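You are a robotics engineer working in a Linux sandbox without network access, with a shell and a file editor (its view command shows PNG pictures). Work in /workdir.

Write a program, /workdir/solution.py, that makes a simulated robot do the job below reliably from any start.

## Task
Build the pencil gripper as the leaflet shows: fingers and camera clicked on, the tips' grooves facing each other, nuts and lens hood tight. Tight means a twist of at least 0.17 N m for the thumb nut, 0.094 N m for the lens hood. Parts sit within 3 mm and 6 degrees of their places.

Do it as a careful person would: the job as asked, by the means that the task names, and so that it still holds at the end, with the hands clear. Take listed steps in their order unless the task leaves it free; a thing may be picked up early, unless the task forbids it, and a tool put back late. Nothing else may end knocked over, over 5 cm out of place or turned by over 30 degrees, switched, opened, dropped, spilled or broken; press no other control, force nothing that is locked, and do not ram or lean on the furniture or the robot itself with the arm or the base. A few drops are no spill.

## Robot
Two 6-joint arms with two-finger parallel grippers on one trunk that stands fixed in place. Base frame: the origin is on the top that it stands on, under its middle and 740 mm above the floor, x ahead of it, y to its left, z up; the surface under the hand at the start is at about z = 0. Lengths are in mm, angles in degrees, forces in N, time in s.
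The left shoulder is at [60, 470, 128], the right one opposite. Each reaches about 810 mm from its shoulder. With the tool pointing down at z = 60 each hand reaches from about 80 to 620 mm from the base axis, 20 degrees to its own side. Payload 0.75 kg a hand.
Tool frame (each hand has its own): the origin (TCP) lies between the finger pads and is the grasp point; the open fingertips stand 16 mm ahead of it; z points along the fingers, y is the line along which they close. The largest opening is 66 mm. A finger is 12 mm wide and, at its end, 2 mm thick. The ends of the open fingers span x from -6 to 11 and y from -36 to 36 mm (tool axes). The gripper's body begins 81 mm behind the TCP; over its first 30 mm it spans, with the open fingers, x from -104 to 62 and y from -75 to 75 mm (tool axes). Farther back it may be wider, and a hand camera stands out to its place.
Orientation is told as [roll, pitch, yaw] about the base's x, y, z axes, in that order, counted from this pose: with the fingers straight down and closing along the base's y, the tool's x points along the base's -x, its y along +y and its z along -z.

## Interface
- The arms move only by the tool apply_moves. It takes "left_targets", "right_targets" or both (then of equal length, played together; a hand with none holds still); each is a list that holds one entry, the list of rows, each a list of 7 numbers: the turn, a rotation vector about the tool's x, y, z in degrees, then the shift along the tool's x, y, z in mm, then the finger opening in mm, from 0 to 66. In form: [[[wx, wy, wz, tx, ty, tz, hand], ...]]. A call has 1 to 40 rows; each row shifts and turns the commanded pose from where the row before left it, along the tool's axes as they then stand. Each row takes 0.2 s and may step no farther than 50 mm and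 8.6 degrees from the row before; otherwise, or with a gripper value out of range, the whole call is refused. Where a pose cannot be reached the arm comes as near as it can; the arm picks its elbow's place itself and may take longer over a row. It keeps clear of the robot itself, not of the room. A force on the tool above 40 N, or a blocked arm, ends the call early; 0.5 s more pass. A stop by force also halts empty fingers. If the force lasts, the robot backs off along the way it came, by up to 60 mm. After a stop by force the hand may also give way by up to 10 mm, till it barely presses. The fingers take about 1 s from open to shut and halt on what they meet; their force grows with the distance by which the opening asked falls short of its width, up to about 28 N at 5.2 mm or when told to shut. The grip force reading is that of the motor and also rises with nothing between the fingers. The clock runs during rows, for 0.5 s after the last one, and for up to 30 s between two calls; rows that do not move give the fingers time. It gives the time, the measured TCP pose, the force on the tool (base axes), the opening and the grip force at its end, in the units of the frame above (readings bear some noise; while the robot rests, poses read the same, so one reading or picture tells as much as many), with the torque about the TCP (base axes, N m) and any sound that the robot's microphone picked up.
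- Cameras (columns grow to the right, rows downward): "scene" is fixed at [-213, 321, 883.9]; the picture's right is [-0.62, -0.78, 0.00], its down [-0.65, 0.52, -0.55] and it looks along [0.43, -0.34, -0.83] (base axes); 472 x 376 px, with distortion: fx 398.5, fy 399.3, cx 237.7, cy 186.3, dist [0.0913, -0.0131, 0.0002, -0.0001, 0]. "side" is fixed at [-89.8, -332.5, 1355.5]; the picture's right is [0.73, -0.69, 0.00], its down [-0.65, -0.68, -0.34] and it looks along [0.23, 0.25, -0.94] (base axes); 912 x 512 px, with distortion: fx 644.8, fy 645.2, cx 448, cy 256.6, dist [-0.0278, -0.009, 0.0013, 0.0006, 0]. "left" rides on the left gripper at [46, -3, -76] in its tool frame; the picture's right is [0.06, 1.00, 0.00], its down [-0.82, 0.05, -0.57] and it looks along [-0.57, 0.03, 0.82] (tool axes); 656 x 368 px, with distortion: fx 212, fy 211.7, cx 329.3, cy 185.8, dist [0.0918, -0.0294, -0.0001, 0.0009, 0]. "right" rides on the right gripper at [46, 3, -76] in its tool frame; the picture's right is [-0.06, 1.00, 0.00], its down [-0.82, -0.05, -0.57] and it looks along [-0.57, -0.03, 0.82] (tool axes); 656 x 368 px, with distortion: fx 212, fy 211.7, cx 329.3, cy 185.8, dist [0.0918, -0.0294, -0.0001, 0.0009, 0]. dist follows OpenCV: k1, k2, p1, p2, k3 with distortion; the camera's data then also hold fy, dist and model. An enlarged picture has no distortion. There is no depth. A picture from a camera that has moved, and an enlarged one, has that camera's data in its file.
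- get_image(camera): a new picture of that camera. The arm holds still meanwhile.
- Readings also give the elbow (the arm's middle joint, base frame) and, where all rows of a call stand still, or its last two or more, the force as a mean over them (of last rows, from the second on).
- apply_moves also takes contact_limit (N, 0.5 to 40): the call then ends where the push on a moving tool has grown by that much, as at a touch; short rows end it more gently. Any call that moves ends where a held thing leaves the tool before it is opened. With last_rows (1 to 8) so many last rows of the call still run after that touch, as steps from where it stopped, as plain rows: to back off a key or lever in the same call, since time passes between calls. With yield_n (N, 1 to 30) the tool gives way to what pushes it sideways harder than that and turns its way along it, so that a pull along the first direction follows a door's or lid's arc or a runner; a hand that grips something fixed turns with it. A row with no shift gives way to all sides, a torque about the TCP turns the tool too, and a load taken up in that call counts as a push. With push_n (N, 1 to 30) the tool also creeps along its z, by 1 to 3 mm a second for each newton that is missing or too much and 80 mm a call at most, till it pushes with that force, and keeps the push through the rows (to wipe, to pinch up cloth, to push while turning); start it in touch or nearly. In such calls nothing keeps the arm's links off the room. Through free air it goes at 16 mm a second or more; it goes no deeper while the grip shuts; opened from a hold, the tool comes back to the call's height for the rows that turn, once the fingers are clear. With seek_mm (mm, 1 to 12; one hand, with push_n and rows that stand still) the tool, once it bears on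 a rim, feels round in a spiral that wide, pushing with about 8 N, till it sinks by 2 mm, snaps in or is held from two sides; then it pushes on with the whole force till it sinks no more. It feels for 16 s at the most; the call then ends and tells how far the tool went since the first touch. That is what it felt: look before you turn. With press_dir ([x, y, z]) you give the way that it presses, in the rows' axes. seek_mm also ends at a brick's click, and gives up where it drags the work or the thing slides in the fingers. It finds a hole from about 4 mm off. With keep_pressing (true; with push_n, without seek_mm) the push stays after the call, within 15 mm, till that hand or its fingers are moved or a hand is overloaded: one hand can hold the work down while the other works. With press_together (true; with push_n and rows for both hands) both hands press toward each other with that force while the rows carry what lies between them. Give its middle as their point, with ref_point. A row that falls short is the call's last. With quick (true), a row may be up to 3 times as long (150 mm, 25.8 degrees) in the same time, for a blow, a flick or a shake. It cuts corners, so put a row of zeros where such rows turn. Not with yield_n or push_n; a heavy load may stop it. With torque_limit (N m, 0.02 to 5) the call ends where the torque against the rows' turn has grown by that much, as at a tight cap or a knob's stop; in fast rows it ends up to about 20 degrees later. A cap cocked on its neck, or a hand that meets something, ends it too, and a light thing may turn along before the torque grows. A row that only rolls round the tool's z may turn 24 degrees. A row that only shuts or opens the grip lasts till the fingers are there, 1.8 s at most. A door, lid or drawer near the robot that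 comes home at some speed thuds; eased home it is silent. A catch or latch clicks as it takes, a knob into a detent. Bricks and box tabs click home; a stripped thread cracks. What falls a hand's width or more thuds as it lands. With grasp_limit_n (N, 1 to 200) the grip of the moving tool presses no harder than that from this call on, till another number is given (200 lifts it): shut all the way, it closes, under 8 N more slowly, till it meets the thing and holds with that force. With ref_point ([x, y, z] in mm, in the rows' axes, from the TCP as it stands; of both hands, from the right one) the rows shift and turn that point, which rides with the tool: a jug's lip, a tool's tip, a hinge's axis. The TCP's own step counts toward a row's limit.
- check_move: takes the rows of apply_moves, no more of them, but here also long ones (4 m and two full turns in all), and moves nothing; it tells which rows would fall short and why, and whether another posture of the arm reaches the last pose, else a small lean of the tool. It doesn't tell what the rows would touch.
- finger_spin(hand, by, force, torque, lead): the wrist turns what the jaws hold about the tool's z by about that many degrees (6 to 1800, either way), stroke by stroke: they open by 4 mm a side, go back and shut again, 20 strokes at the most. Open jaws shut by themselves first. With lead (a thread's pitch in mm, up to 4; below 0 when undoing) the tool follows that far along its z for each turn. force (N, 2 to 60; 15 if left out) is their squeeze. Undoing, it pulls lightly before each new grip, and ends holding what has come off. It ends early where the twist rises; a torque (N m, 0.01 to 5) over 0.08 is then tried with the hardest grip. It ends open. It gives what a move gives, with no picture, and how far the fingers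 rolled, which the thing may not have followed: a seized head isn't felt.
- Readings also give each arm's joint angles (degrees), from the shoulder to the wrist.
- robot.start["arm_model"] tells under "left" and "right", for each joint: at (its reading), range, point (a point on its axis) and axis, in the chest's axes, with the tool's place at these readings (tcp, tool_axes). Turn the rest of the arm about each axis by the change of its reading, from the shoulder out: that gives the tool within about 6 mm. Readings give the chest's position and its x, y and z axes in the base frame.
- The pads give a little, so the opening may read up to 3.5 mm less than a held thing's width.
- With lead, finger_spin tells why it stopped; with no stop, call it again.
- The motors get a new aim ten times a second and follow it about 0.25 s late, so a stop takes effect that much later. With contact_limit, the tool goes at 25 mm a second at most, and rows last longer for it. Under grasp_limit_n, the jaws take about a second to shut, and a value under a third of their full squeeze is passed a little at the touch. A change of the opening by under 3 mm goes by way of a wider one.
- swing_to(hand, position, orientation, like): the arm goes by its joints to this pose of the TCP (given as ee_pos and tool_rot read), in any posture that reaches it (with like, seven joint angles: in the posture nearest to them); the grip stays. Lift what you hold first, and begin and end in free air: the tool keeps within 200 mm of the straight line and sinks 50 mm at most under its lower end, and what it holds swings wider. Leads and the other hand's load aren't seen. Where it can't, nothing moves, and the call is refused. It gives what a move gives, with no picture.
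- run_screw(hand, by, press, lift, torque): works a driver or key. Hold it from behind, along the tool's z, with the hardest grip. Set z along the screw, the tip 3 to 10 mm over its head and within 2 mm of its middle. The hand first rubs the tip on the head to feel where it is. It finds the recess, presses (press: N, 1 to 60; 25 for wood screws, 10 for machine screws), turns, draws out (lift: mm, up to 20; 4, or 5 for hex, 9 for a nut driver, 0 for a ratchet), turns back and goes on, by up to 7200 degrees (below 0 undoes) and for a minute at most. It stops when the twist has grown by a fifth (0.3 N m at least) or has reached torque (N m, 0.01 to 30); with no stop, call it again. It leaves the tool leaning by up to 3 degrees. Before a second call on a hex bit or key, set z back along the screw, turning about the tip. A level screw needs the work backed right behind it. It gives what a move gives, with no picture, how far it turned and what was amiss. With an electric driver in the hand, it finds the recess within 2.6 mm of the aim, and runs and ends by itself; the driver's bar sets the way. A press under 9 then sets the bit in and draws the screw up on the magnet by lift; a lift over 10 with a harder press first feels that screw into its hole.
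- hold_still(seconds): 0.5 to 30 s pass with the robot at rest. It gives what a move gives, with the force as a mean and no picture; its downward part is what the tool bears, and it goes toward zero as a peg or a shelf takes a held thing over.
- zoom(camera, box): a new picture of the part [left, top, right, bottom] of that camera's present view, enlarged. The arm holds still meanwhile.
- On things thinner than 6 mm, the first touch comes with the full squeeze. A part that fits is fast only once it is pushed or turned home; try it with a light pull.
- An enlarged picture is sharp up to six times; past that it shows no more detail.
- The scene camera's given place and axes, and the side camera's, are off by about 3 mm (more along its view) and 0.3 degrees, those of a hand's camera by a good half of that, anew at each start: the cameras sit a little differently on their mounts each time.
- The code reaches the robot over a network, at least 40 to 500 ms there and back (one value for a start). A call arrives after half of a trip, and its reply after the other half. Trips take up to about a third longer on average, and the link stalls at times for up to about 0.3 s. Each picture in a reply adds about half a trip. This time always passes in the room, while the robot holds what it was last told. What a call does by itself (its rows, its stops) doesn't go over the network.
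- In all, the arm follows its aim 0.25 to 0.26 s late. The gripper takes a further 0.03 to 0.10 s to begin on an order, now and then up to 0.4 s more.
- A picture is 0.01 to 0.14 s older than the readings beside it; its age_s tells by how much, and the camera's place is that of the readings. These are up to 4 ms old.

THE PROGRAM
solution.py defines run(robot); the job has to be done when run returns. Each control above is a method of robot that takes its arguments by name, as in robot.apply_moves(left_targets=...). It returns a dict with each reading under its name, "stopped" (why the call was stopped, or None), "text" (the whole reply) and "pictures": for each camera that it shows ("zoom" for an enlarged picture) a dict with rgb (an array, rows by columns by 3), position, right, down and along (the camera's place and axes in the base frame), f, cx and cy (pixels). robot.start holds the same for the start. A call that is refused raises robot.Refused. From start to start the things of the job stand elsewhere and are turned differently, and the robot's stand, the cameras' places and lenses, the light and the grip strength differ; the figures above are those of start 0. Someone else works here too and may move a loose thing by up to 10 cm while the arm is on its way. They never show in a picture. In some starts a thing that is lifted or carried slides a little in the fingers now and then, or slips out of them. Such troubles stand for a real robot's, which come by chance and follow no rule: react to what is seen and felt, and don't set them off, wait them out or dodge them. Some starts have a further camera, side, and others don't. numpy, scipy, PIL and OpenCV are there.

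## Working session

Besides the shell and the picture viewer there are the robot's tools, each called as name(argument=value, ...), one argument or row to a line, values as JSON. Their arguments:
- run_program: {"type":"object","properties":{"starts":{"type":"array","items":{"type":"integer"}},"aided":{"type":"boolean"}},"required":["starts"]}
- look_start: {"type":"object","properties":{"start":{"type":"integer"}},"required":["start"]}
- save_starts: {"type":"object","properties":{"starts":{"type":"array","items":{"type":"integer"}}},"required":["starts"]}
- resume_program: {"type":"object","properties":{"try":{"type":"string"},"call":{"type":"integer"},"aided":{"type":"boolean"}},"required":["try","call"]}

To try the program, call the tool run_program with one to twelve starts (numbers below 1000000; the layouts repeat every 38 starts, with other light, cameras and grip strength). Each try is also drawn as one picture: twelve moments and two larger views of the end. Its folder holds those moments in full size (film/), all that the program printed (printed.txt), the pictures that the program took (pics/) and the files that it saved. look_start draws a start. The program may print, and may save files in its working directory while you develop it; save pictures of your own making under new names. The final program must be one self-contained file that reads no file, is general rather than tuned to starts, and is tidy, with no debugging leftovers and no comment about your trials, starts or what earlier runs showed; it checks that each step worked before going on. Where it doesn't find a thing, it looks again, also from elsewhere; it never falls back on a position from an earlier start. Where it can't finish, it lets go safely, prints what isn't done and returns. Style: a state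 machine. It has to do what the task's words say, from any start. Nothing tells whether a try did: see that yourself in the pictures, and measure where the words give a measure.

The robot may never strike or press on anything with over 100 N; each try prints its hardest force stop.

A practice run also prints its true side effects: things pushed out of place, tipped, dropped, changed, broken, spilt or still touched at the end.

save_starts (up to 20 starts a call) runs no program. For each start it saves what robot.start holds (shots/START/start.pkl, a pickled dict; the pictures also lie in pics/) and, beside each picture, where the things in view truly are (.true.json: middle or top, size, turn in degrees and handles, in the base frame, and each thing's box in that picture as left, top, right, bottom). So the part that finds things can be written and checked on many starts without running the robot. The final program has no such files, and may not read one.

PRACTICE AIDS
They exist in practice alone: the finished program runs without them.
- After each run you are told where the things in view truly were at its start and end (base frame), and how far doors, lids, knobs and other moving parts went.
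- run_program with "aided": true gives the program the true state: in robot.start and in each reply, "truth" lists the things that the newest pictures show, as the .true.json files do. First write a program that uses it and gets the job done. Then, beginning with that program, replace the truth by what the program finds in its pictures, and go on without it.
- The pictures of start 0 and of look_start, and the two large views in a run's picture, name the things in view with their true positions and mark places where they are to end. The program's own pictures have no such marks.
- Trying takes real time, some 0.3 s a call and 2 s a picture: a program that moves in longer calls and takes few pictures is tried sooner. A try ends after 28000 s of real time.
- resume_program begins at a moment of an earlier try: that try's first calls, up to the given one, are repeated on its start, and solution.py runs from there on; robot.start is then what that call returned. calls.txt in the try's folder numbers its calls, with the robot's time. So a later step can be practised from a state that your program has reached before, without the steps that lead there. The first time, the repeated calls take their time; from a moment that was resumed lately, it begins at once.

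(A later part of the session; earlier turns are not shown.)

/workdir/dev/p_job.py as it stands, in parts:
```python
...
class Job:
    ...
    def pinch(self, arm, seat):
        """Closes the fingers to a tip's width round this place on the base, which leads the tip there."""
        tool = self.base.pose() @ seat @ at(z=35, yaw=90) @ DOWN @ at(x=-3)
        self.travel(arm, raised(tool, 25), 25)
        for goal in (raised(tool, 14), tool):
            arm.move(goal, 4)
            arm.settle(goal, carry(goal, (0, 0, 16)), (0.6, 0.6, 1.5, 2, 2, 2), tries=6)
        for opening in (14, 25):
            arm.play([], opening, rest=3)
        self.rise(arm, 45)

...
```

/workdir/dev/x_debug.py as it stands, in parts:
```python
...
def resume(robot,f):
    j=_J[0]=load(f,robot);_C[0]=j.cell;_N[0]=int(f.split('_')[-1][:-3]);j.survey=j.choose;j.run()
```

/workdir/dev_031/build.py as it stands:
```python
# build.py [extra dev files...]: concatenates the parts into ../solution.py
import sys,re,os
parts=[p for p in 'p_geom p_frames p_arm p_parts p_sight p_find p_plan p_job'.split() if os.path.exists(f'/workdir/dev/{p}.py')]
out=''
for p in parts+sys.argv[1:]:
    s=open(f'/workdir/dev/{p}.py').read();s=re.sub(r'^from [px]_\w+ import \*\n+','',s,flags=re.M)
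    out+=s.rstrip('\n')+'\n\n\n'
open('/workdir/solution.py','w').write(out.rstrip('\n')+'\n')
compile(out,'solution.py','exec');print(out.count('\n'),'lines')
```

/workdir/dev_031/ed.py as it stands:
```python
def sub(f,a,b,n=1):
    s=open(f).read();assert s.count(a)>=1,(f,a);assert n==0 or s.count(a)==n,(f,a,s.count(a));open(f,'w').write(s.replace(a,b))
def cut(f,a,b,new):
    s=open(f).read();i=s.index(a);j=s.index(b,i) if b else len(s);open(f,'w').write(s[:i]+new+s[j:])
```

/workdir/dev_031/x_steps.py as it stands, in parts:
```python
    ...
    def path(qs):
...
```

```bash
cd /workdir/dev; cat tjob.py; cat p_sight.py
```

```text
# blind kinematic dry run of the whole job on a saved start: truth + guessed extras, no vision
import sys,pickle,os,json,time,io,contextlib
os.makedirs('/tmp/fake',exist_ok=True);os.chdir('/tmp/fake');sys.path.insert(0,'/workdir/dev')
ns={};exec(compile(open('/workdir/solution.py').read(),'solution.py','exec'),ns);globals().update(ns)
KN={k.name:k for k in KINDS};KN.update({'gripper motor':MOTOR,'wrist camera':CAMERA})
class Fake:
    class Refused(Exception): pass
    def __init__(s,S):
        s.start=pickle.load(open(f'/workdir/shots/{S}/start.pkl','rb'));s.r={k:v for k,v in s.start.items() if k!='pictures'};s.r['stopped']=None;s.r['text']='';s.n=0;s.t=0
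        s.T={a:at(60,-470*g,128.2)@linkage(g,np.delete(s.r[a+'_joint angles'],2))[0] for a,g in(('left',-1),('right',1))}
    def out(s):
        for a,g in(('left',-1),('right',1)):
            q=solve_joints(g,inv(at(60,-470*g,128.2))@s.T[a]);q=q-JOINT_LAG.mean(0)*0;T=at(60,-470*g,128.2)@linkage(g,q)[0]
            s.r[a+'_joint angles']=np.insert(q,2,0);s.r[a+'_ee_pos']=T[:3,3];s.r[a+'_tool_rot']=Rotation.from_matrix((T@DOWN)[:3,:3]).as_euler('xyz',degrees=True);s.r[a+'_mean force']=[0,0,0]
            s.r[a+'_wrist_torque']=[0,0,.4 if 'torque_limit' not in s.k else .05]
        s.r['text']='heard: snap' if s.job.remaining() and s.job.step.clicks else '';s.n+=1
        return dict(s.r)
    def apply_moves(s,**k):
        s.k=k
        for a in s.T:
            for row in k.get(a+'_targets',[[]])[0]:
                assert norm(np.array(row[:2]))<8.6 and norm(np.array(row[3:6]))<50;s.t+=.2
                s.T[a]=twisted(s.T[a],np.r_[row[3:6],np.array(row[:3])*DEG]);s.r[a+'_gripper_width']=row[6] or s.job.errand.hold.width-1
        s.r['stopped']='torque' if 'torque_limit' in k and getattr(s.job,'turned',0)>600 else None
        return s.out()
    def swing_to(s,**k): s.k=k;return s.out()
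    def check_move(s,**k): return {'text':''}
    def zoom(s,camera,box): return {'text':'','pictures':{'zoom':s.start['pictures'][camera]}}
    def get_image(s,camera): return {'text':'','pictures':{camera:s.start['pictures'][camera]}}
JOINT_LAG[:]=0;LAG_RANGE[:]=0
Eye.strays=lambda *a:0;Eye.see=lambda *a,**k:True;Eye.refit=lambda *a:None;Eye.aim=lambda *a:None;ns['confirm']=lambda *a:True;ns['proof']=lambda *a:1;Eye.screen=lambda *a:None;Eye.refit=lambda *a:Fit(SAME,0,0,1,100)
_h=Job.height;Job.height=lambda s:max(_h(s),0)
def main(S,edit=None):
    R=Fake(S);j=R.job=Job(R);c=j.cell;L=pickle.load(open(f'/workdir/dev/layouts/{S}.pkl','rb'))
    for name,T in L['things']:
        t=c.add(KN[name],T,spread(.1,.1));t.score=.9;t.resting=t.kind.rest is not None
    c.ground.seen,c.ground.bare=L['seen'],L['bare'];c.ground.find_wall();j.survey=j.choose
    if edit: edit(j)
    log=[];g=j.grasp
    def grasp():
        e=j.errand;log.append(f"{e.arm.side[0]}:{e.part.kind.name.split()[-1]}({e.cost:.0f},{lean_of(e.hold.tool):.0f})"+('' if e.spot is None else f'>{e.spot[:2,3].round()}{np.degrees(np.arccos(np.clip(e.spot[2,2],-1,1))):.0f}'));return g()
    j.grasp=grasp;t=time.process_time();b=io.StringIO()
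    j.search=j.finish
    with contextlib.redirect_stdout(b): j.run()
    print(S,'%.0fs cpu %d calls'%(time.process_time()-t,R.n),' '.join(log),'|',b.getvalue().replace('\n','; '),flush=True)
if __name__=='__main__':
    for S in sys.argv[1:]: main(int(S))
from p_parts import *

# ---------------------------------------------------------------- looking

LENS, SIGHT, STRIP = np.array([46.6, 0, -75.9]), unit(np.array([-0.155, 0, 1])), (1320, 351)
PROVED, FOUND, CLEAR, SURE, LEAST_EDGE = 0.35, 0.45, 0.58, 0.7, 80


class Thing(Frame):
    """A frame with the shape of its kind; while it stands as it came, its rest belongs to that.
    A loose thing that doesn't lie on the table alone is propped."""

    def __init__(self, estimate, kind, parent, local, doubt):
        super().__init__(estimate, parent, local, doubt)
        self.kind, self.resting, self.held, self.propped = kind, False, False, False
        self.score, self.relief = 0.0, None

    def shape(self):
        return self.kind.shape + self.kind.rest.shape if self.resting else self.kind.shape

    def put_down(self, parent, local, doubt, propped=False):
        self.held, self.propped = False, propped
        self.put(parent, local, doubt)

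    def corners(self):
        return carry(self.pose(), self.shape().corners())

    def middle(self):
        return carry(self.pose(), self.kind.centre)

    def holds(self, point, margin):
        """Whether the point lies over or under the thing, or within the margin of that."""
        return cv2.pointPolygonTest(cv2.convexHull(self.corners()[:, :2].astype(np.float32)), tuple(point[:2]), True) > -margin


# Each tint's brightness (as a logarithm), redness and blueness against the table's colour: mean and scatter.
TINTS = {'table': ((-0.2, 0.0, 0.0), (0.45, 0.08, 0.08)), 'white': ((0.25, 0.05, -0.08), (0.3, 0.1, 0.1)),
         'black': ((-1.8, 0.06, -0.08), (0.55, 0.17, 0.17)), 'grey': ((-0.6, 0.03, -0.01), (0.7, 0.1, 0.1)),
         'metal': ((-0.2, 0.04, -0.03), (0.9, 0.1, 0.1)), 'brass': ((-0.6, 0.5, -1.0), (0.95, 0.26, 0.22)),
         'wood': ((-0.3, 0.4, -0.62), (0.7, 0.17, 0.15)), 'red': ((-0.7, 1.85, -1.03), (0.7, 0.22, 0.16)),
         'orange': ((-0.4, 1.07, -1.1), (0.6, 0.2, 0.2)), 'blue': ((-0.65, -0.45, 1.0), (0.8, 0.15, 0.35)),
         'mint': ((-0.1, -0.9, -0.06), (0.6, 0.35, 0.15)), 'green': ((-1.2, -0.5, -0.55), (0.8, 0.4, 0.25)),
         'seal': ((-0.7, 1.55, -0.85), (0.7, 0.4, 0.25))}


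def likeness(colours, tint):
    mean, scatter = TINTS[tint]
    return (1 / (1 + ((((colours - mean) / scatter) ** 2).sum(-1) / 5) ** 3)).astype(np.float32)


def trial_twists(picture, shape, T, doubt, step, period):
    """Twists that cover the doubt of the pose as far as shifts within the picture don't, step pixels apart;
    also the twist for a shift of a pixel and how far such shifts may go."""
    corners = shape.corners()[::max(1, len(shape.corners()) // 40)]
    slopes = np.stack([edge_slopes(picture, T, corners, np.tile(way, (len(corners), 1))) for way in np.eye(2)], 1)
    mean = slopes.mean(0)
    shifts = mean @ doubt @ mean.T
    per_pixel = doubt @ mean.T @ np.linalg.inv(shifts)
    values, axes = np.linalg.eigh(doubt - per_pixel @ mean @ doubt)
    rest = axes * np.sqrt(np.maximum(values, 0))
    _, sizes, ways = np.linalg.svd((slopes - mean).reshape(-1, 6) @ rest / np.sqrt(len(corners)), full_matrices=False)
    twists = np.zeros((1, 6))
    for size, way in zip(sizes[:2], ways):
        twist = rest @ way
        far = min(2.5, (period or 360) * DEG / 2 / max(abs(twist[5]), 1e-9))
        count = min(int(far * size / step + 0.5), 18)
        twists = (twists[:, None] + np.linspace(-far, far, 2 * count + 1)[:, None] * twist * (count > 0)).reshape(-1, 6)
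    return twists, per_pixel, 3 * np.sqrt(np.linalg.eigvalsh(shifts).max())


def locate(picture, shape, T, doubt, screen, period=360):
    """The best fit of a shape that is expected at T before the camera."""
    middle = pose((shape.corners().min(0) + shape.corners().max(0)) / 2)
    centred, A = shape.placed(inv(middle)), adjoint(inv(middle))
    size = norm(centred.corners()).max() * picture.f / norm((T @ middle)[:3, 3])
    shrink = int(np.clip(size / 35, 1, 4))
    twists, per_pixel, radius = trial_twists(picture, centred, T @ middle, A @ doubt @ A.T, 1.5 * shrink + 1, period)
    starts = [T]
    if radius > 6 or len(twists) > 1:
        found = []
        for twist in twists:
            trial = twisted(T @ middle, twist)
            for score, shift, _ in slide(picture, centred, trial, min(radius + 4, 260), screen, shrink):
                moved = twisted(T @ middle, twist + per_pixel @ shift)
                wanted = picture.project(trial[:3, 3]) + shift
                moved = shifted_in_view(picture, moved, wanted - picture.project(moved[:3, 3]))
                found.append((score - 0.03 * (norm(shift) / (radius + 4)) ** 2, moved @ inv(middle)))
        starts = [start for _, start in sorted(found, key=lambda each: -each[0])[:3]] or starts
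    spacing = np.clip(size / 25, 2.5, 6)
    fits = [refine(picture, shape, start, T, doubt, screen, 3 + 2 * shrink, spacing) for start in starts]
    return max(fits, key=lambda fit: fit.quality)


class Eye:
    """A hand's camera: takes enlarged pictures of things and lets the estimate learn from them."""

    def __init__(self, cell, arm):
        self.cell, self.name, self.arm, self.frame = cell, arm.side, arm, arm.camera
        self.data = cell.link.robot.start['pictures'][arm.side]
        self.plain, self.table = Picture(self.data), None

    def place(self, picture):
        """The pose of the camera of a picture that was just taken."""
        return self.frame.pose() @ picture.turn

    def pixels(self, points):
        """Where points of the base frame lie in the plain picture, lens and all."""
        seen = carry(inv(self.frame.pose()), points)
        rays = np.clip(seen[:, :2] / np.maximum(seen[:, 2:], 5), -1.6, 1.6)
        k, r2 = self.data['dist'], (rays ** 2).sum(1, keepdims=True)
        return rays * (1 + k[0] * r2 + k[1] * r2 ** 2) * self.plain.f + self.plain.centre

    def take(self, box=None):
        """A picture of the box, or the plain one."""
        if box is None:
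            data = self.cell.link.call('get_image', camera=self.name)['pictures'][self.name]
        else:
            data = self.cell.link.call('zoom', camera=self.name, box=[float(side) for side in box])['pictures']['zoom']
        picture = Picture(data)
        read = self.arm.read_pose(self.arm.joints) @ self.arm.mount
        picture.turn = pose(turn=read[:3, :3].T @ picture.read[:3, :3])
        self.arm.age()
        return picture

    def aim(self, points, margin, most=5.0):
        """An enlarged picture that holds the points with a margin in mm."""
        pixels, size = self.pixels(points), self.plain.size
        pad = margin * self.plain.f / norm(points - self.frame.pose()[:3, 3]).min() + 3
        low, high = np.clip(pixels.min(0) - pad, 0, size), np.clip(pixels.max(0) + pad, 0, size)
        half = size / 2 * np.clip(((high - low) / size).max(), 1 / most, 1)
        if half[0] > 0.36 * size[0]:
            return self.take()
        middle = np.clip((low + high) / 2, half, size - half)
        return self.take([*(middle - half), *(middle + half)])

    def panorama(self):
        """One sharp picture of the whole strip that the hand's camera sees clear of the fingers."""
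        (width, height), f = STRIP, 760.0
        along = SIGHT @ self.arm.mount[:3, :3]
        turn = rot(unit(np.cross((0, 0, 1), along)) * np.arccos(along[2]))
        rays = np.dstack([*np.meshgrid(np.arange(width) - width / 2 + 0.5, np.arange(height) - height / 2 + 0.5),
                          np.full((height, width), f)]) @ turn.T
        total, weights = 0, 0
        for left in (20, 206, 392):
            tile = self.take([left, 0, left + 244, 137])
            pixels = tile.project(rays @ tile.turn[:3, :3])
            weight = np.exp(np.minimum(pixels, tile.size - pixels).min(-1, keepdims=True).clip(-300, 60) / 8)
            total, weights = total + weight * tile.sample(pixels, tile.rgb), weights + weight
        picture = Picture(dict(rgb=(total / weights).astype(np.uint8), f=f, cx=width / 2, cy=height / 2, position=np.zeros(3),
                               right=turn[:, 0], down=turn[:, 1], along=turn[:, 2]))
        picture.turn = pose(turn=turn)
        return picture

    def screen(self, picture, but=()):
        """All that may hide a thing in the picture, in the camera's axes."""
        seen_from = inv(self.place(picture))
        shapes = [both_fingers(FINGER_END + FINGER_ROOT, self.arm.width).placed(seen_from @ self.arm.pose())]
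        for thing in self.cell.things:
            centre = carry(seen_from @ thing.pose(), thing.kind.centre)
            if thing not in but and centre[2] > 10 and picture.inside(picture.project(centre), -1.5 * thing.kind.radius * picture.f / centre[2]):
                shapes.append(thing.shape().placed(seen_from @ thing.pose()))
        return sum(shapes)

    def floor(self, picture, frame, centre, radius):
        """The least doubt of one sight, as the shapes are only known so well; most of it lies along the view."""
        ray = (inv(frame.pose()) @ self.frame.pose())[:3, 3] - centre
        doubt = spread(0.06 + 0.3 * norm(ray) / picture.f, 15 / radius)
        doubt[:3, :3] += np.outer(ray, ray) * (0.3 / radius) ** 2
        return adjoint(pose(centre)) @ doubt @ adjoint(pose(centre)).T

    def fit(self, picture, thing, turn=SAME, looser=0.0):
        T = inv(self.place(picture)) @ thing.pose() @ turn
        doubt = self.cell.estimate.doubt(self.frame, thing) + self.floor(picture, thing, thing.kind.centre, thing.kind.radius)
        A = adjoint(inv(turn))
        return locate(picture, thing.shape(), T, A @ (doubt + looser) @ A.T, self.screen(picture, [thing]), thing.kind.period)

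    def refit(self, picture, thing, guesses, wild_guesses=(), better=1.15):
        """The fit where the thing is expected, unless a guess (turn, doubt) fits clearly better; then the thing is
        turned and loosened to that. The wild guesses are tried only while no fit is clear."""
        best, choice = self.fit(picture, thing), None
        for rank, guess in enumerate([*guesses, *wild_guesses]):
            if rank < len(guesses) or best.quality < CLEAR:
                fit = self.fit(picture, thing, *guess)
                if fit.quality > max(best.quality + 0.03, FOUND) and fit.length >= LEAST_EDGE and fit.worth > better * best.worth:
                    best, choice = fit, guess
        if choice:
            A = adjoint(inv(choice[0]))
            thing.local = thing.local @ choice[0]
            thing.loosen(A @ choice[1] @ A.T)
        return best

    def has_sunk(self, picture, thing):
        """Whether the thing shows clearly away from where it is expected, and not higher."""
        shift = carry(self.place(picture) @ self.fit(picture, thing).T, thing.kind.centre) - thing.middle()
        return norm(shift) > 2 and shift[2] < 0.5

    def accept(self, picture, frame, fit, centre, radius):
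        floor = self.floor(picture, frame, centre, radius)
        self.cell.estimate.learn(self.frame, frame, picture.turn @ fit.T, fit.info, fit.pull, floor)

    def see(self, picture, thing, least=FOUND, fit=None):
        """Fits the thing to the picture and, if it shows there, learns from that."""
        fit = fit or self.fit(picture, thing)
        shown = fit.quality >= least and fit.length >= LEAST_EDGE
        if shown:
            self.accept(picture, thing, fit, thing.kind.centre, thing.kind.radius)
        return shown

    def colours(self, picture, rgb):
        """Brightness, redness and blueness of colours of the picture, against the table in it."""
        def against(values, table):
            shares = (values + 4.0) / (table + 4.0)
            (r, g, b), mean = np.moveaxis(shares, -1, 0), shares.mean(-1)
            return np.stack([np.log(mean), (r - g) / mean, (b - (r + g) / 2) / mean], -1)

        if picture.table is None:
            some = picture.rgb[::8, ::8].reshape(-1, 3)
            self.table = np.median(some, 0) if self.table is None else self.table
            bare = some[likeness(against(some, self.table), 'table') > 0.3]
            picture.table = np.median(bare, 0) if len(bare) > 0.1 * len(some) else self.table
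        return against(rgb, picture.table)

    def rate(self, picture, shape, fit, screen, on_bare=True):
        """How well a fit bears out a thing: by its edges, by its tints, and by bare table round it."""
        seen = shape.placed(fit.T)
        corners = picture.project(seen.corners())
        step = max(2.0, np.ptp(corners, axis=0).max() / 30)
        low, high = corners.min(0) - 3 * step, corners.max(0) + 3 * step
        grid = np.dstack(np.meshgrid(*(np.arange(a, b, step) for a, b in zip(low, high))))
        pixels = grid.reshape(-1, 2)
        depth, face = seen.cast(picture.rays(pixels))
        shown = picture.inside(pixels) & (screen.cast(picture.rays(pixels))[0] >= depth)
        body = (face >= 0).reshape(grid.shape[:2]).astype(np.uint8)
        around = (cv2.dilate(body, np.ones((7, 7))) > cv2.dilate(body, np.ones((3, 3)))).ravel() & shown
        colours = self.colours(picture, picture.sample(grid, picture.rgb).reshape(-1, 3))
        tints = sum(likeness(colours[shown & (face >= 0) & (seen.tints[face] == tint)], tint).sum() for tint in set(seen.tints))
        bare = likeness(colours[around], 'table').sum() / (around.sum() + 1) if on_bare else 1
        visible, needed = body.ravel()[shown].sum(), np.clip(50 / np.ptp(shape.corners(), axis=0).max(), 0.5, 0.9)
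        return proof(picture, seen, screen) * min(1, 1.3 * tints / (visible + 1)) * min(1, 0.3 + bare) * min(1, visible / (body.sum() + 1) / needed) ** 2

    def in_view(self, picture, thing):
        """The share of the thing that lies within the picture and before all else."""
        points = carry(inv(self.place(picture)) @ thing.pose(), thing.kind.shape.corners())
        pixels = picture.project(points)
        shown = picture.inside(pixels)
        return (shown & (self.screen(picture, [thing]).cast(picture.rays(pixels))[0] > points[:, 2])).mean() if shown.any() else 0.0

    def recognise(self, picture, thing, fit=None):
        """Like see, for a loose thing, with its tints taken into account. Tells its score."""
        fit = fit or self.fit(picture, thing)
        score = self.rate(picture, thing.shape(), fit, self.screen(picture, [thing]), not thing.propped)
        if score > FOUND:
            thing.score = max(thing.score, score)
            self.accept(picture, thing, fit, thing.kind.centre, thing.kind.radius)
        return score

    def see_fingers(self):
        """The fingers' outline tells how the camera sits on the hand."""
        arm, picture = self.arm, self.take([200, 95, 456, 239])
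        T = inv(self.place(picture)) @ arm.pose()
        fit = locate(picture, both_fingers(FINGER_END, arm.width), T, self.cell.estimate.doubt(self.frame, arm.tool) + spread(0.1, 0.05),
                     both_fingers(FINGER_ROOT, arm.width).placed(T))
        if fit.quality > 0.4:
            self.accept(picture, arm.tool, fit, np.zeros(3), 100)


def on_table(T, shift, turn):
    """The doubt of a thing on the table; how one that has tipped over rests is less sure."""
    tipped = lean_of(T) > 1
    return spread([shift, shift, 0.05 + tipped], [0.05 + 3 * tipped, 0.05 + 3 * tipped, turn], pose(turn=T[:3, :3].T))


def in_hand(part, shift, turn):
    """The doubt of a part that may have slid and turned between the finger pads."""
    return spread(np.array([1, 0.2, 1]) * shift, np.array([0.25, 1, 0.25]) * turn, inv(part.local) @ PADS)


def about(axes, turn):
    """The same turn, made about these axes."""
    return axes @ turn @ inv(axes)
```

resume_program(
  try="031_start32",
  call=1278,
  aided=true,
)

```text
start 32: the program ran to its end; ended at 2151 s after 26 calls; force stops 0; side effects: none; picture: runs/032_start32/film.png
truly, at the start (base frame, mm): gripper motor middle [466.0, 342.0, 28.0], turned 138.0 degrees; driver board middle [378.0, 276.0, 18.0], turned -101.0 degrees; light ring middle [193.0, 55.0, 4.0], turned -139.0 degrees; motor shell middle [349.0, 148.0, 12.0], turned 102.0 degrees; jaw guide middle [69.0, 143.0, 8.0], turned -80.0 degrees; pinion middle [248.0, -402.0, 5.0], turned 74.0 degrees; slotted cover middle [234.0, 308.0, 15.0], turned -57.0 degrees; ball bearing middle [432.0, 63.0, 5.0], turned 100.0 degrees; toothed jaw middle [253.0, -208.0, 17.0], turned -114.0 degrees; grooved tip middle [330.0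, -119.0, 15.0], turned 153.0 degrees; toothed jaw middle [494.0, -20.0, 17.0], turned 80.0 degrees; grooved tip middle [193.0, -220.0, 15.0], turned -148.0 degrees; camera post middle [364.0, -298.0, 25.0], turned -8.0 degrees; thumb nut middle [189.0, -329.0, 12.0], turned 100.0 degrees; gripper finger middle [382.0, -366.0, 26.0], turned 138.0 degrees; thumb nut middle [213.0, -37.0, 12.0], turned 173.0 degrees
truly, at the end (base frame, mm): gripper motor middle [320.0, 0.0, 56.0], turned -90.0 degrees; driver board middle [320.0, -27.0, 41.0], turned 90.0 degrees; light ring middle [320.0, 0.0, 32.0], turned 90.0 degrees; motor shell middle [320.0, -1.0, 48.0], turned 90.0 degrees; jaw guide middle [320.0, 0.0, 68.0], turned 90.0 degrees; pinion middle [320.0, 0.0, 70.0], turned -62.0 degrees; slotted cover middle [320.0, 0.0, 79.0], turned 90.0 degrees; ball bearing middle [320.0, 0.0, 79.0], turned 37.0 degrees; toothed jaw middle [337.0, -1.0, 82.0], turned -90.0 degrees; grooved tip middle [320.0, -16.0, 138.0], turned 89.0 degrees; toothed jaw middle [303.0, 0.0, 82.0], turned 89.0 degrees; grooved tip middle [320.0, 15.0, 138.0], turned -90.0 degrees; camera post middle [368.0, 0.0, 53.0], turned -177.0 degrees; thumb nut middle [320.0, -46.0, 94.0], turned 87.0 degrees; gripper finger middle [330.0, 15.0, 113.0], turned -90.0 degrees; thumb nut middle [320.0, 46.0, 94.0], turned 142.0 degrees
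a part has left the hand
the gripper is built
```

```bash
cd /workdir/dev; sed -i 's/Eye.strays=/Eye.has_sunk=/' tjob.py; cut -c1-260 ../runs/032_start32/trace.txt
```

```text
[1278] == choose 19 cpu 2
[1278] == true_up 19 cpu 2
[1279]      apply r 32 [ 373.8 -439.   291.3] lag [-0.32 -1.34 -0.25  0.02  0.35 -0.22] F [7.9 1.8 4.5]  Mz -0.01 w 65.8 g 0.1 
[1280]      swing r 0 [ 373.4 -439.5  291.2] lag [ 0.06 -1.65 -0.42  0.01 -0.21  0.11] F [3.3 0.5 0. ]  Mz -0.05 w 65.8 g 0.1 
[1281]      apply l 22 [303.8  31.5 249.4] lag [ 0.23  0.06 -1.15 -0.17  0.09  0.07] F [-4.   9.8 -5. ]  Mz -0.09 w 66.1 g 0.1 
[1282]      swing l 0 [303.4  31.6 249.6] lag [ 0.01 -1.21 -0.43  0.07 -0.13 -0.  ] F [-2.2  6.5 -4.9]  Mz -0.06 w 66.1 g 0.0 
[1283]    TRUTH [('jaw', 3.0, 0), ('tip', -16.0, 0), ('jaw', 0.0, 0), ('tip', 18.0, 0), ('finger', 19.0, 0)]
[1283]   fit left base q 0.99 n 306 f 803 moved [ 0.04 -0.18 -0.13 -0.04 -0.01  0.01] 
[1283]   proof 0.71
[1283]   fit left grooved tip q 0.81 n 932 f 803 moved [-0.74  0.05  0.4  -0.82  1.2   0.05] 
[1283]    EXAMINED grooved tip True [-2.41  0.27  0.02 -0.68 -0.18  0.32]
[1284]      apply l 19 [324.1  14.5 180.1] lag [-0.09 -3.14  0.92  0.09 -0.81 -0.08] F [  8.6 -15.    4.4]  Mz 0.03 w 25.5 g 0.1 
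[1285]      swing l 0 [324.   14.5 179.1] lag [ 0.03 -1.22 -0.74  0.08  0.14  0.  ] F [-0.8  0.8 -0.8]  Mz -0.01 w 25.5 g 0.1 
[1286]      apply l 4 [324.4  15.5 170. ] lag [ 0.02 -2.85  0.39 -0.12 -0.55  0.23] F [  9.3 -13.5   4. ]  Mz -0.03 w 25.5 g 0.0 
[1287]      apply l 3 [324.   15.2 173.7] lag [ 0.02 -2.3  -0.63 -0.03  0.23  0.03] F [  8.2 -13.8   3.3]  Mz 0.0 w 25.5 g 0.0 
[1288]      apply l 3 [323.7  17.9 166.8] lag [ 0.04  0.13 -1.73  0.03  0.72 -0.01] F [ 2.6 -4.6  3.2]  Mz -0.01 w 25.5 g 0.1 
[1289]      apply l 3 [324.4  15.5 172.3] lag [ 0.05 -2.35 -0.6   0.18 -0.09 -0.  ] F [  7.7 -12.4   3.2]  Mz 0.01 w 25.5 g 0.0 
[1290]      apply l 6 [323.6  16.1 152.1] lag [-0.02 -0.4  -0.13  0.09 -0.21  0.22] F [-2.3  4.7  0.4]  Mz -0.02 w 25.5 g 0.0 
[1291]      apply l 3 [324.1  15.9 156.1] lag [ 0.04 -2.65 -0.44 -0.1  -0.36  0.01] F [ 3.1 -5.7 -1. ]  Mz -0.02 w 25.5 g 0.0 
[1292]      apply l 3 [324.7  15.1 157.7] lag [ 0.05 -2.74 -0.09  0.07 -0.42  0.04] F [ 0.1  0.1 -3.4]  Mz -0.05 w 25.5 g 0.0 
[1293]      apply l 3 [324.7  14.6 159.6] lag [ 0.05 -2.64  0.1   0.   -0.44  0.04] F [-0.3  0.5 -1.3]  Mz -0.02 w 14.3 g 3.1  stopped in row 3 (left hand): the held thing left the tool; the commanded pose is now the measured one
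[1294]      swing l 0 [324.6  14.7 161.7] lag [ 0.03 -1.45  0.12  0.08 -0.49  0.  ] F [-5.3  8.7 -4.6]  Mz -0.01 w 14.3 g 3.1 
[1294] == recover 19 cpu 3 a part has left the hand
[1294] == choose 19 cpu 3
[1294] == true_up 19 cpu 3
[1295]      apply l 19 [303.3  30.3 249.8] lag [ 0.2  -2.47  0.11 -0.38 -0.43  0.38] F [  5.5 -11.4   4.8]  Mz 0.0 w 66.1 g 0.0 
[1296]      swing l 0 [303.1  30.1 248.9] lag [ 0.02 -1.36 -0.57  0.03  0.13 -0.05] F [ 3.  -5.1  2.5]  Mz 0.04 w 66.1 g 0.0 
[1297]    TRUTH [('jaw', -1.0, 0), ('tip', -16.0, 0), ('jaw', 0.0, 0), ('tip', 15.0, 0), ('finger', 15.0, 0)]
[1297]   fit left base q 0.98 n 300 f 801 moved [ 0.02 -0.18 -0.15 -0.06 -0.01  0.03] 
[1297]   proof 0.72
[1297]   fit left grooved tip q 0.81 n 932 f 801 moved [ 3.3  -0.69  0.02 -0.36  0.57 -0.59] 
[1297]    EXAMINED grooved tip True [ 0.92 -0.2  -0.02 -0.79  0.21 -0.14]
[1298]      apply l 22 [380.1 439.3 286.7] lag [-0.16 -0.16 -0.61  0.18  0.15 -0.14] F [-3.8  0.1 -3.2]  Mz 0.0 w 66.1 g 0.0 
[1299]      swing l 0 [379.9 439.3 286.8] lag [ 0.04 -1.33 -0.37  0.02 -0.07  0.05] F [3.7 0.  1.6]  Mz -0.01 w 66.1 g 0.0 
[1300]      apply r 23 [303.4 -27.1 249.8] lag [ 0.45 -0.67 -0.34 -0.83 -0.18  0.91] F [ -4.1 -11.8  -6.4]  Mz 0.1 w 65.8 g 0.0 
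[1301]      swing r 0 [302.8 -26.7 249.9] lag [ 0.01 -1.68 -0.31 -0.22 -0.09  0.15] F [-0.2  0.9 -0.7]  Mz -0.02 w 65.8 g 0.0 
[1302]    TRUTH [('jaw', -1.0, 0), ('tip', -16.0, 0), ('jaw', 0.0, 0), ('tip', 15.0, 0), ('finger', 15.0, 0)]
[1302]   fit right base q 0.98 n 420 f 807 moved [-0.52  0.18 -0.17  0.02  0.1   0.01] 
[1302]   proof 0.69
[1302]   fit right grooved tip q 0.71 n 946 f 807 moved [-0.45  0.07  0.3   1.29  0.13  0.17] 
[1302]    EXAMINED grooved tip True [-0.13  0.41  0.01  0.27  0.18 -0.94]
[1302] == finish 19 cpu 5
[1303]      apply r 23 [ 378.1 -439.8  288.2] lag [-0.24  0.2  -0.97  0.1   0.18 -0.06] F [-6.6 -0.7 -5.7]  Mz -0.03 w 65.8 g 0.0 
[1304]      swing r 0 [ 378.  -440.3  288.6] lag [ 0.09 -1.69 -0.26 -0.08 -0.22  0.19] F [ 2.8  0.6 -0.1]  Mz -0.04 w 65.8 g 0.1 
[1304] == report 19 cpu 5
```

```bash
cd /workdir/dev; export OMP_NUM_THREADS=1 OPENBLAS_NUM_THREADS=1
cat > x_res.py <<'E'
from x_debug import *
import glob
def run(robot):
    best=[]
    for f in glob.glob('/workdir/runs/0[3-9][0-9]_start*/state_*.gz'):
        d=os.path.dirname(f);n=int(f.split('_')[-1][:-3])
        if os.path.exists(d+'/calls.txt') and d.split('/')[-1][:3] in open('/workdir/dev/res_path.txt').read().split():
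            L=open(d+'/calls.txt').read().split('\n')
            best+=[(abs(float(l.split()[1])-robot.start['t']),f) for l in L if l.split()[:1]==[str(n)]]
    print(min(best));resume(robot,min(best)[1])
E
echo 031 > res_path.txt
cat > e_.py <<'E'
from ed import *
sub('p_job.py','for opening in (14, 25):','for opening in (15.5, 25):')
sub('p_job.py','"""Closes the fingers to a tip\'s width round this place on the base, which leads the tip there."""','"""Closes the fingers almost to a tip\'s width round this place on the base, which leads the tip there."""')
E
python e_.py; python build.py; timeout 500 python tjob.py 1 | tail -5; python build.py x_debug x_res; head -3 ../runs/031_start40/calls.txt; grep -E '^(673|778) ' ../runs/031_start4[07]/calls.txt
```

```text
2523 lines
1 25s cpu 692 calls l:board(0,0) l:motor(2,16) l:ring(1,8) l:shell(0,0) l:guide(1,8) l:pinion(1,0) r:jaw(3,0)>[165.  25.]0 l:jaw(0,0) r:jaw(4,24) l:cover(0,0) l:bearing(3,24) l:nut(1,0) r:nut(3,0)>[165.   0.]0 l:nut(0,0) r:finger(4,0)>[165.  26.]0 l:finger(1,0) r:finger(4,0)>[165.  24.]0 l:finger(1,0) l:tip(1,0) r:tip(7,32)>[190.  25.]0 l:tip(0,0) l:post(1,0) l:camera(0,0) l:hood(0,0) | the gripper is built; 
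2682 lines
1 0.2 s zoom
2 3.1 s apply_moves
3 4.0 s swing_to
../runs/031_start40/calls.txt:673 1214.6 s zoom
../runs/031_start40/calls.txt:778 1392.0 s apply_moves
../runs/031_start47/calls.txt:673 1298.2 s swing_to
../runs/031_start47/calls.txt:778 1505.4 s zoom
```

resume_program(
  try="031_start40",
  call=673,
  aided=true,
)

```text
start 40: the program ran to its end; ended at 1881 s after 450 calls; force stops 0; side effects: none; picture: runs/033_start40/film.png
truly, at the start (base frame, mm): gripper motor middle [455.0, -32.0, 28.0], turned -49.0 degrees; driver board middle [466.0, 185.0, 18.0], turned -79.0 degrees; light ring middle [138.0, 130.0, 4.0], turned -159.0 degrees; motor shell middle [202.0, -69.0, 12.0], turned -122.0 degrees; jaw guide middle [91.0, 291.0, 8.0], turned 93.0 degrees; pinion middle [435.0, 34.0, 5.0], turned 74.0 degrees; slotted cover middle [327.0, 304.0, 15.0], turned -108.0 degrees; ball bearing middle [220.0, 39.0, 5.0], turned 40.0 degrees; toothed jaw middle [348.0, -219.0, 17.0], turned -179.0 degrees; grooved tip middle [317.0, -320.0, 15.0], turned -1.0 degrees; toothed jaw middle [207.0, -296.0, 17.0], turned 164.0 degrees; grooved tip middle [455.0, -251.0, 15.0], turned 37.0 degrees; camera post middle [377.0, -287.0, 25.0], turned -46.0 degrees; thumb nut middle [367.0, -155.0, 12.0], turned 42.0 degrees; gripper finger middle [424.0, -190.0, 26.0], turned -144.0 degrees; thumb nut middle [536.0, -363.0, 12.0], turned 56.0 degrees
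truly, at the end (base frame, mm): gripper motor middle [320.0, 0.0, 56.0], turned 0.0 degrees; driver board middle [320.0, -28.0, 41.0], turned -90.0 degrees; light ring middle [320.0, 0.0, 32.0], turned 90.0 degrees; motor shell middle [320.0, 0.0, 48.0], turned -90.0 degrees; jaw guide middle [320.0, 0.0, 68.0], turned -90.0 degrees; pinion middle [320.0, 0.0, 70.0], turned 57.0 degrees; slotted cover middle [320.0, 0.0, 79.0], turned 90.0 degrees; ball bearing middle [320.0, 0.0, 79.0], turned 164.0 degrees; toothed jaw middle [337.0, 0.0, 82.0], turned -91.0 degrees; grooved tip middle [320.0, 16.0, 138.0], turned -90.0 degrees; toothed jaw middle [303.0, 1.0, 82.0], turned 90.0 degrees; grooved tip middle [320.0, -15.0, 138.0], turned 90.0 degrees; camera post middle [368.0, 0.0, 53.0], turned 91.0 degrees; thumb nut middle [320.0, -46.0, 94.0], turned 35.0 degrees; gripper finger middle [330.0, 16.0, 113.0], turned -91.0 degrees; thumb nut middle [320.0, 46.0, 94.0], turned 108.0 degrees
(0.0, '/workdir/runs/031_start40/state_673.gz')
the gripper is built
```

resume_program(
  try="031_start47",
  call=778,
  aided=true,
)

```text
start 47: the program ran to its end; ended at 2898 s after 604 calls; force stops 0; side effects: none; picture: runs/034_start47/film.png
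truly, at the start (base frame, mm): gripper motor middle [216.0, -71.0, 28.0], turned -115.0 degrees; driver board middle [518.0, 128.0, 18.0], turned -72.0 degrees; light ring middle [269.0, 162.0, 4.0], turned 26.0 degrees; motor shell middle [172.0, 36.0, 12.0], turned -155.0 degrees; jaw guide middle [165.0, 309.0, 8.0], turned -5.0 degrees; pinion middle [411.0, 144.0, 5.0], turned -88.0 degrees; slotted cover middle [399.0, 320.0, 15.0], turned -82.0 degrees; ball bearing middle [199.0, -196.0, 5.0], turned -101.0 degrees; toothed jaw middle [528.0, -24.0, 17.0], turned 105.0 degrees; grooved tip middle [421.0, -374.0, 15.0], turned 153.0 degrees; toothed jaw middle [435.0, -266.0, 17.0], turned 91.0 degrees; grooved tip middle [375.0, -109.0, 15.0], turned 51.0 degrees; camera post middle [510.0, -228.0, 25.0], turned -151.0 degrees; thumb nut middle [292.0, -342.0, 12.0], turned -132.0 degrees; gripper finger middle [363.0, -179.0, 26.0], turned -31.0 degrees; thumb nut middle [397.0, 34.0, 12.0], turned -174.0 degrees
truly, at the end (base frame, mm): gripper motor middle [320.0, 0.0, 56.0], turned 90.0 degrees; driver board middle [320.0, -27.0, 41.0], turned -90.0 degrees; light ring middle [320.0, -1.0, 32.0], turned 90.0 degrees; motor shell middle [320.0, 0.0, 48.0], turned -90.0 degrees; jaw guide middle [320.0, 0.0, 68.0], turned 90.0 degrees; pinion middle [320.0, 1.0, 70.0], turned 30.0 degrees; slotted cover middle [320.0, 0.0, 79.0], turned 90.0 degrees; ball bearing middle [320.0, 0.0, 79.0], turned -116.0 degrees; toothed jaw middle [304.0, 1.0, 82.0], turned 89.0 degrees; grooved tip middle [321.0, 17.0, 138.0], turned -90.0 degrees; toothed jaw middle [338.0, 1.0, 82.0], turned -90.0 degrees; grooved tip middle [320.0, -15.0, 138.0], turned 89.0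 degrees; camera post middle [176.0, 29.0, 14.0], turned -130.0 degrees; thumb nut middle [320.0, -46.0, 94.0], turned -134.0 degrees; gripper finger middle [311.0, -15.0, 113.0], turned 89.0 degrees; thumb nut middle [320.0, 46.0, 94.0], turned -23.0 degrees
(0.0, '/workdir/runs/031_start47/state_778.gz')
the lens hood is not seen in the hand
the lens hood is not where it was
the lens hood is not where it was
the lens hood is not where it was
the lens hood is not where it was
the lens hood is not where it was
the lens hood is not where it was
the lens hood is not where it was
the lens hood is not where it was
the lens hood is not where it was
the lens hood is not where it was
the lens hood is not where it was
the lens hood is not where it was
not mounted: lens hood
```

```bash
cd /workdir/dev; grep -nE '==|MOUNTED|EXAMINED|heard' ../runs/034_start47/trace.txt | cut -c1-220 | head -150
```

```text
1:[778] == choose 12 cpu 1
2:[778] == approach 12 cpu 2
7:[782] == grasp 12 cpu 4
15:[788] == review 12 cpu 4
17:[789] == carry 12 cpu 5
24:[792]    EXAMINED toothed jaw True [-0.3   0.23  0.01  0.45 -0.01  1.37]
32:[795] == align 12 cpu 6
41:[800] == insert 12 cpu 7
44:[801] == press 12 cpu 7
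46:[802]      apply r 5 [326.6  17.9 128.2] lag [-0.   -2.21  0.34  0.13 -0.66 -0.16] F [ 6.9 10.7  4.2] h 86.9 Mz 0.0 w 10.8 g 33.4  heard: snap
47:[802] == centre 12 cpu 7
49:[802] == release 12 cpu 7
54:[805] == verify 12 cpu 7
61:[808]    MOUNTED gripper finger [-0.67 -0.01  0.02  0.11  0.21  1.29] base [327.52   2.65   0.  ] -89.42
63:[808] == choose 13 cpu 8
64:[808] == approach 13 cpu 8
69:[812] == grasp 13 cpu 10
77:[818] == review 13 cpu 10
79:[819] == carry 13 cpu 10
86:[822]    EXAMINED toothed jaw True [ 1.02 -0.5   0.04  0.01 -0.12 -0.86]
94:[825] == align 13 cpu 13
108:[832] == insert 13 cpu 15
111:[833] == press 13 cpu 15
113:[834]      apply r 5 [323.6 -13.2 127.1] lag [-0.08  0.22 -0.19 -0.04 -0.23  0.11] F [ 4.3  6.7 15.7] h 87.3 Mz 0.04 w 6.8 g 32.6  heard: snap
114:[834] == centre 13 cpu 15
116:[834] == release 13 cpu 15
121:[837] == verify 13 cpu 15
128:[840]    MOUNTED gripper finger [ 0.26  0.25  0.04 -0.08  0.   -0.83] base [327.47   2.59  -0.  ] -89.43
130:[840] == choose 14 cpu 16
131:[840] == approach 14 cpu 16
136:[844] == grasp 14 cpu 18
144:[850] == review 14 cpu 18
146:[851] == carry 14 cpu 18
154:[855]    EXAMINED gripper finger True [-0.61  0.03  0.01  0.12 -0.04  1.05]
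162:[858] == align 14 cpu 20
180:[869] == insert 14 cpu 23
184:[871] == press 14 cpu 23
187:[872] == centre 14 cpu 23
192:[875] == release 14 cpu 23
197:[878] == verify 14 cpu 23
204:[881]    MOUNTED grooved tip [-0.77  0.49  0.02 -0.38  0.23 -0.04] base [327.38   2.54   0.  ] -89.43
206:[881] == choose 15 cpu 24
207:[881] == approach 15 cpu 24
212:[885] == grasp 15 cpu 26
220:[891] == review 15 cpu 26
222:[892] == carry 15 cpu 27
229:[895]    EXAMINED gripper finger True [ 0.56 -0.11  0.03 -0.17 -0.13 -0.46]
237:[898] == align 15 cpu 29
258:[909] == insert 15 cpu 31
262:[911] == press 15 cpu 31
265:[912] == centre 15 cpu 31
267:[912] == release 15 cpu 31
272:[915] == verify 15 cpu 31
279:[918]    MOUNTED grooved tip [ 0.8   0.16  0.02 -0.13  0.15 -0.42] base [327.31   2.55   0.  ] -89.43
281:[918] == choose 16 cpu 32
282:[918] == approach 16 cpu 32
287:[922] == grasp 16 cpu 33
296:[929] == review 16 cpu 33
298:[930] == carry 16 cpu 33
306:[934] == align 16 cpu 34
322:[945] == insert 16 cpu 36
325:[946] == press 16 cpu 36
328:[947] == release 16 cpu 36
333:[950] == verify 16 cpu 36
340:[953]    MOUNTED camera post [-0.32  0.34  0.03  0.14 -0.08  0.11] base [327.45   2.61  -0.  ] -89.41
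342:[953] == choose 17 cpu 37
343:[953] == approach 17 cpu 37
348:[957] == grasp 17 cpu 38
356:[963] == review 17 cpu 38
358:[964] == carry 17 cpu 38
366:[967] == align 17 cpu 39
378:[975] == insert 17 cpu 40
381:[976] == press 17 cpu 40
383:[977]      apply r 5 [376.9   3.1  95.7] lag [-0.    0.1   0.23 -0.04 -0.48 -0.06] F [ 2.8  6.6 15.9] h 68.2 Mz 0.0 w 26.8 g 33.9  heard: snap
384:[977] == release 17 cpu 40
389:[980] == verify 17 cpu 40
396:[983]    MOUNTED camera [-0.32  0.32  0.02  0.28 -0.02  0.2 ] base [327.48   2.64  -0.  ] -89.40
398:[983] == choose 18 cpu 41
399:[983] == approach 18 cpu 41
404:[987] == grasp 18 cpu 43
412:[993] == review 18 cpu 43
414:[994] == carry 18 cpu 44
422:[997] == align 18 cpu 44
447:[1014] == rethink 18 cpu 47
448:[1014] == carry 18 cpu 48
454:[1017] == recover 18 cpu 49 the lens hood is not seen in the hand
455:[1017] == back_off 18 cpu 49
459:[1020] == review 18 cpu 49
462:[1021] == rethink 18 cpu 51
463:[1021] == carry 18 cpu 60
469:[1024] == set_down 18 cpu 61
475:[1029] == choose 18 cpu 61
476:[1029] == approach 18 cpu 63
482:[1034] == recover 18 cpu 67 the lens hood is not where it was
483:[1034] == back_off 18 cpu 67
487:[1037] == choose 18 cpu 67
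488:[1037] == search 18 cpu 67
493:[1042] == choose 18 cpu 68
494:[1042] == approach 18 cpu 71
498:[1045] == recover 18 cpu 73 the lens hood is not where it was
499:[1045] == back_off 18 cpu 73
503:[1048] == choose 18 cpu 73
504:[1048] == search 18 cpu 73
515:[1058] == choose 18 cpu 78
516:[1058] == approach 18 cpu 80
525:[1066] == recover 18 cpu 89 the lens hood is not where it was
526:[1066] == back_off 18 cpu 89
530:[1069] == choose 18 cpu 89
531:[1069] == search 18 cpu 89
536:[1074] == choose 18 cpu 90
537:[1074] == approach 18 cpu 93
541:[1077] == recover 18 cpu 96 the lens hood is not where it was
542:[1077] == back_off 18 cpu 96
546:[1080] == choose 18 cpu 96
547:[1080] == search 18 cpu 96
601:[1142] == choose 18 cpu 136
602:[1142] == approach 18 cpu 138
610:[1148] == recover 18 cpu 148 the lens hood is not where it was
611:[1148] == back_off 18 cpu 148
615:[1151] == choose 18 cpu 148
616:[1151] == search 18 cpu 148
648:[1192] == choose 18 cpu 179
649:[1192] == approach 18 cpu 182
654:[1195] == recover 18 cpu 186 the lens hood is not where it was
655:[1195] == back_off 18 cpu 186
659:[1198] == choose 18 cpu 186
660:[1198] == search 18 cpu 186
667:[1205] == choose 18 cpu 187
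668:[1205] == approach 18 cpu 189
674:[1210] == recover 18 cpu 193 the lens hood is not where it was
675:[1210] == back_off 18 cpu 193
679:[1213] == choose 18 cpu 193
680:[1213] == search 18 cpu 193
734:[1281] == choose 18 cpu 250
735:[1281] == approach 18 cpu 253
741:[1286] == recover 18 cpu 256 the lens hood is not where it was
742:[1286] == back_off 18 cpu 256
746:[1289] == choose 18 cpu 256
747:[1289] == search 18 cpu 256
752:[1294] == choose 18 cpu 258
753:[1294] == approach 18 cpu 260
757:[1297] == recover 18 cpu 263 the lens hood is not where it was
758:[1297] == back_off 18 cpu 263
762:[1300] == choose 18 cpu 263
763:[1300] == search 18 cpu 263
770:[1307] == choose 18 cpu 265
771:[1307] == approach 18 cpu 268
777:[1312] == recover 18 cpu 271 the lens hood is not where it was
778:[1312] == back_off 18 cpu 271
782:[1315] == choose 18 cpu 271
```

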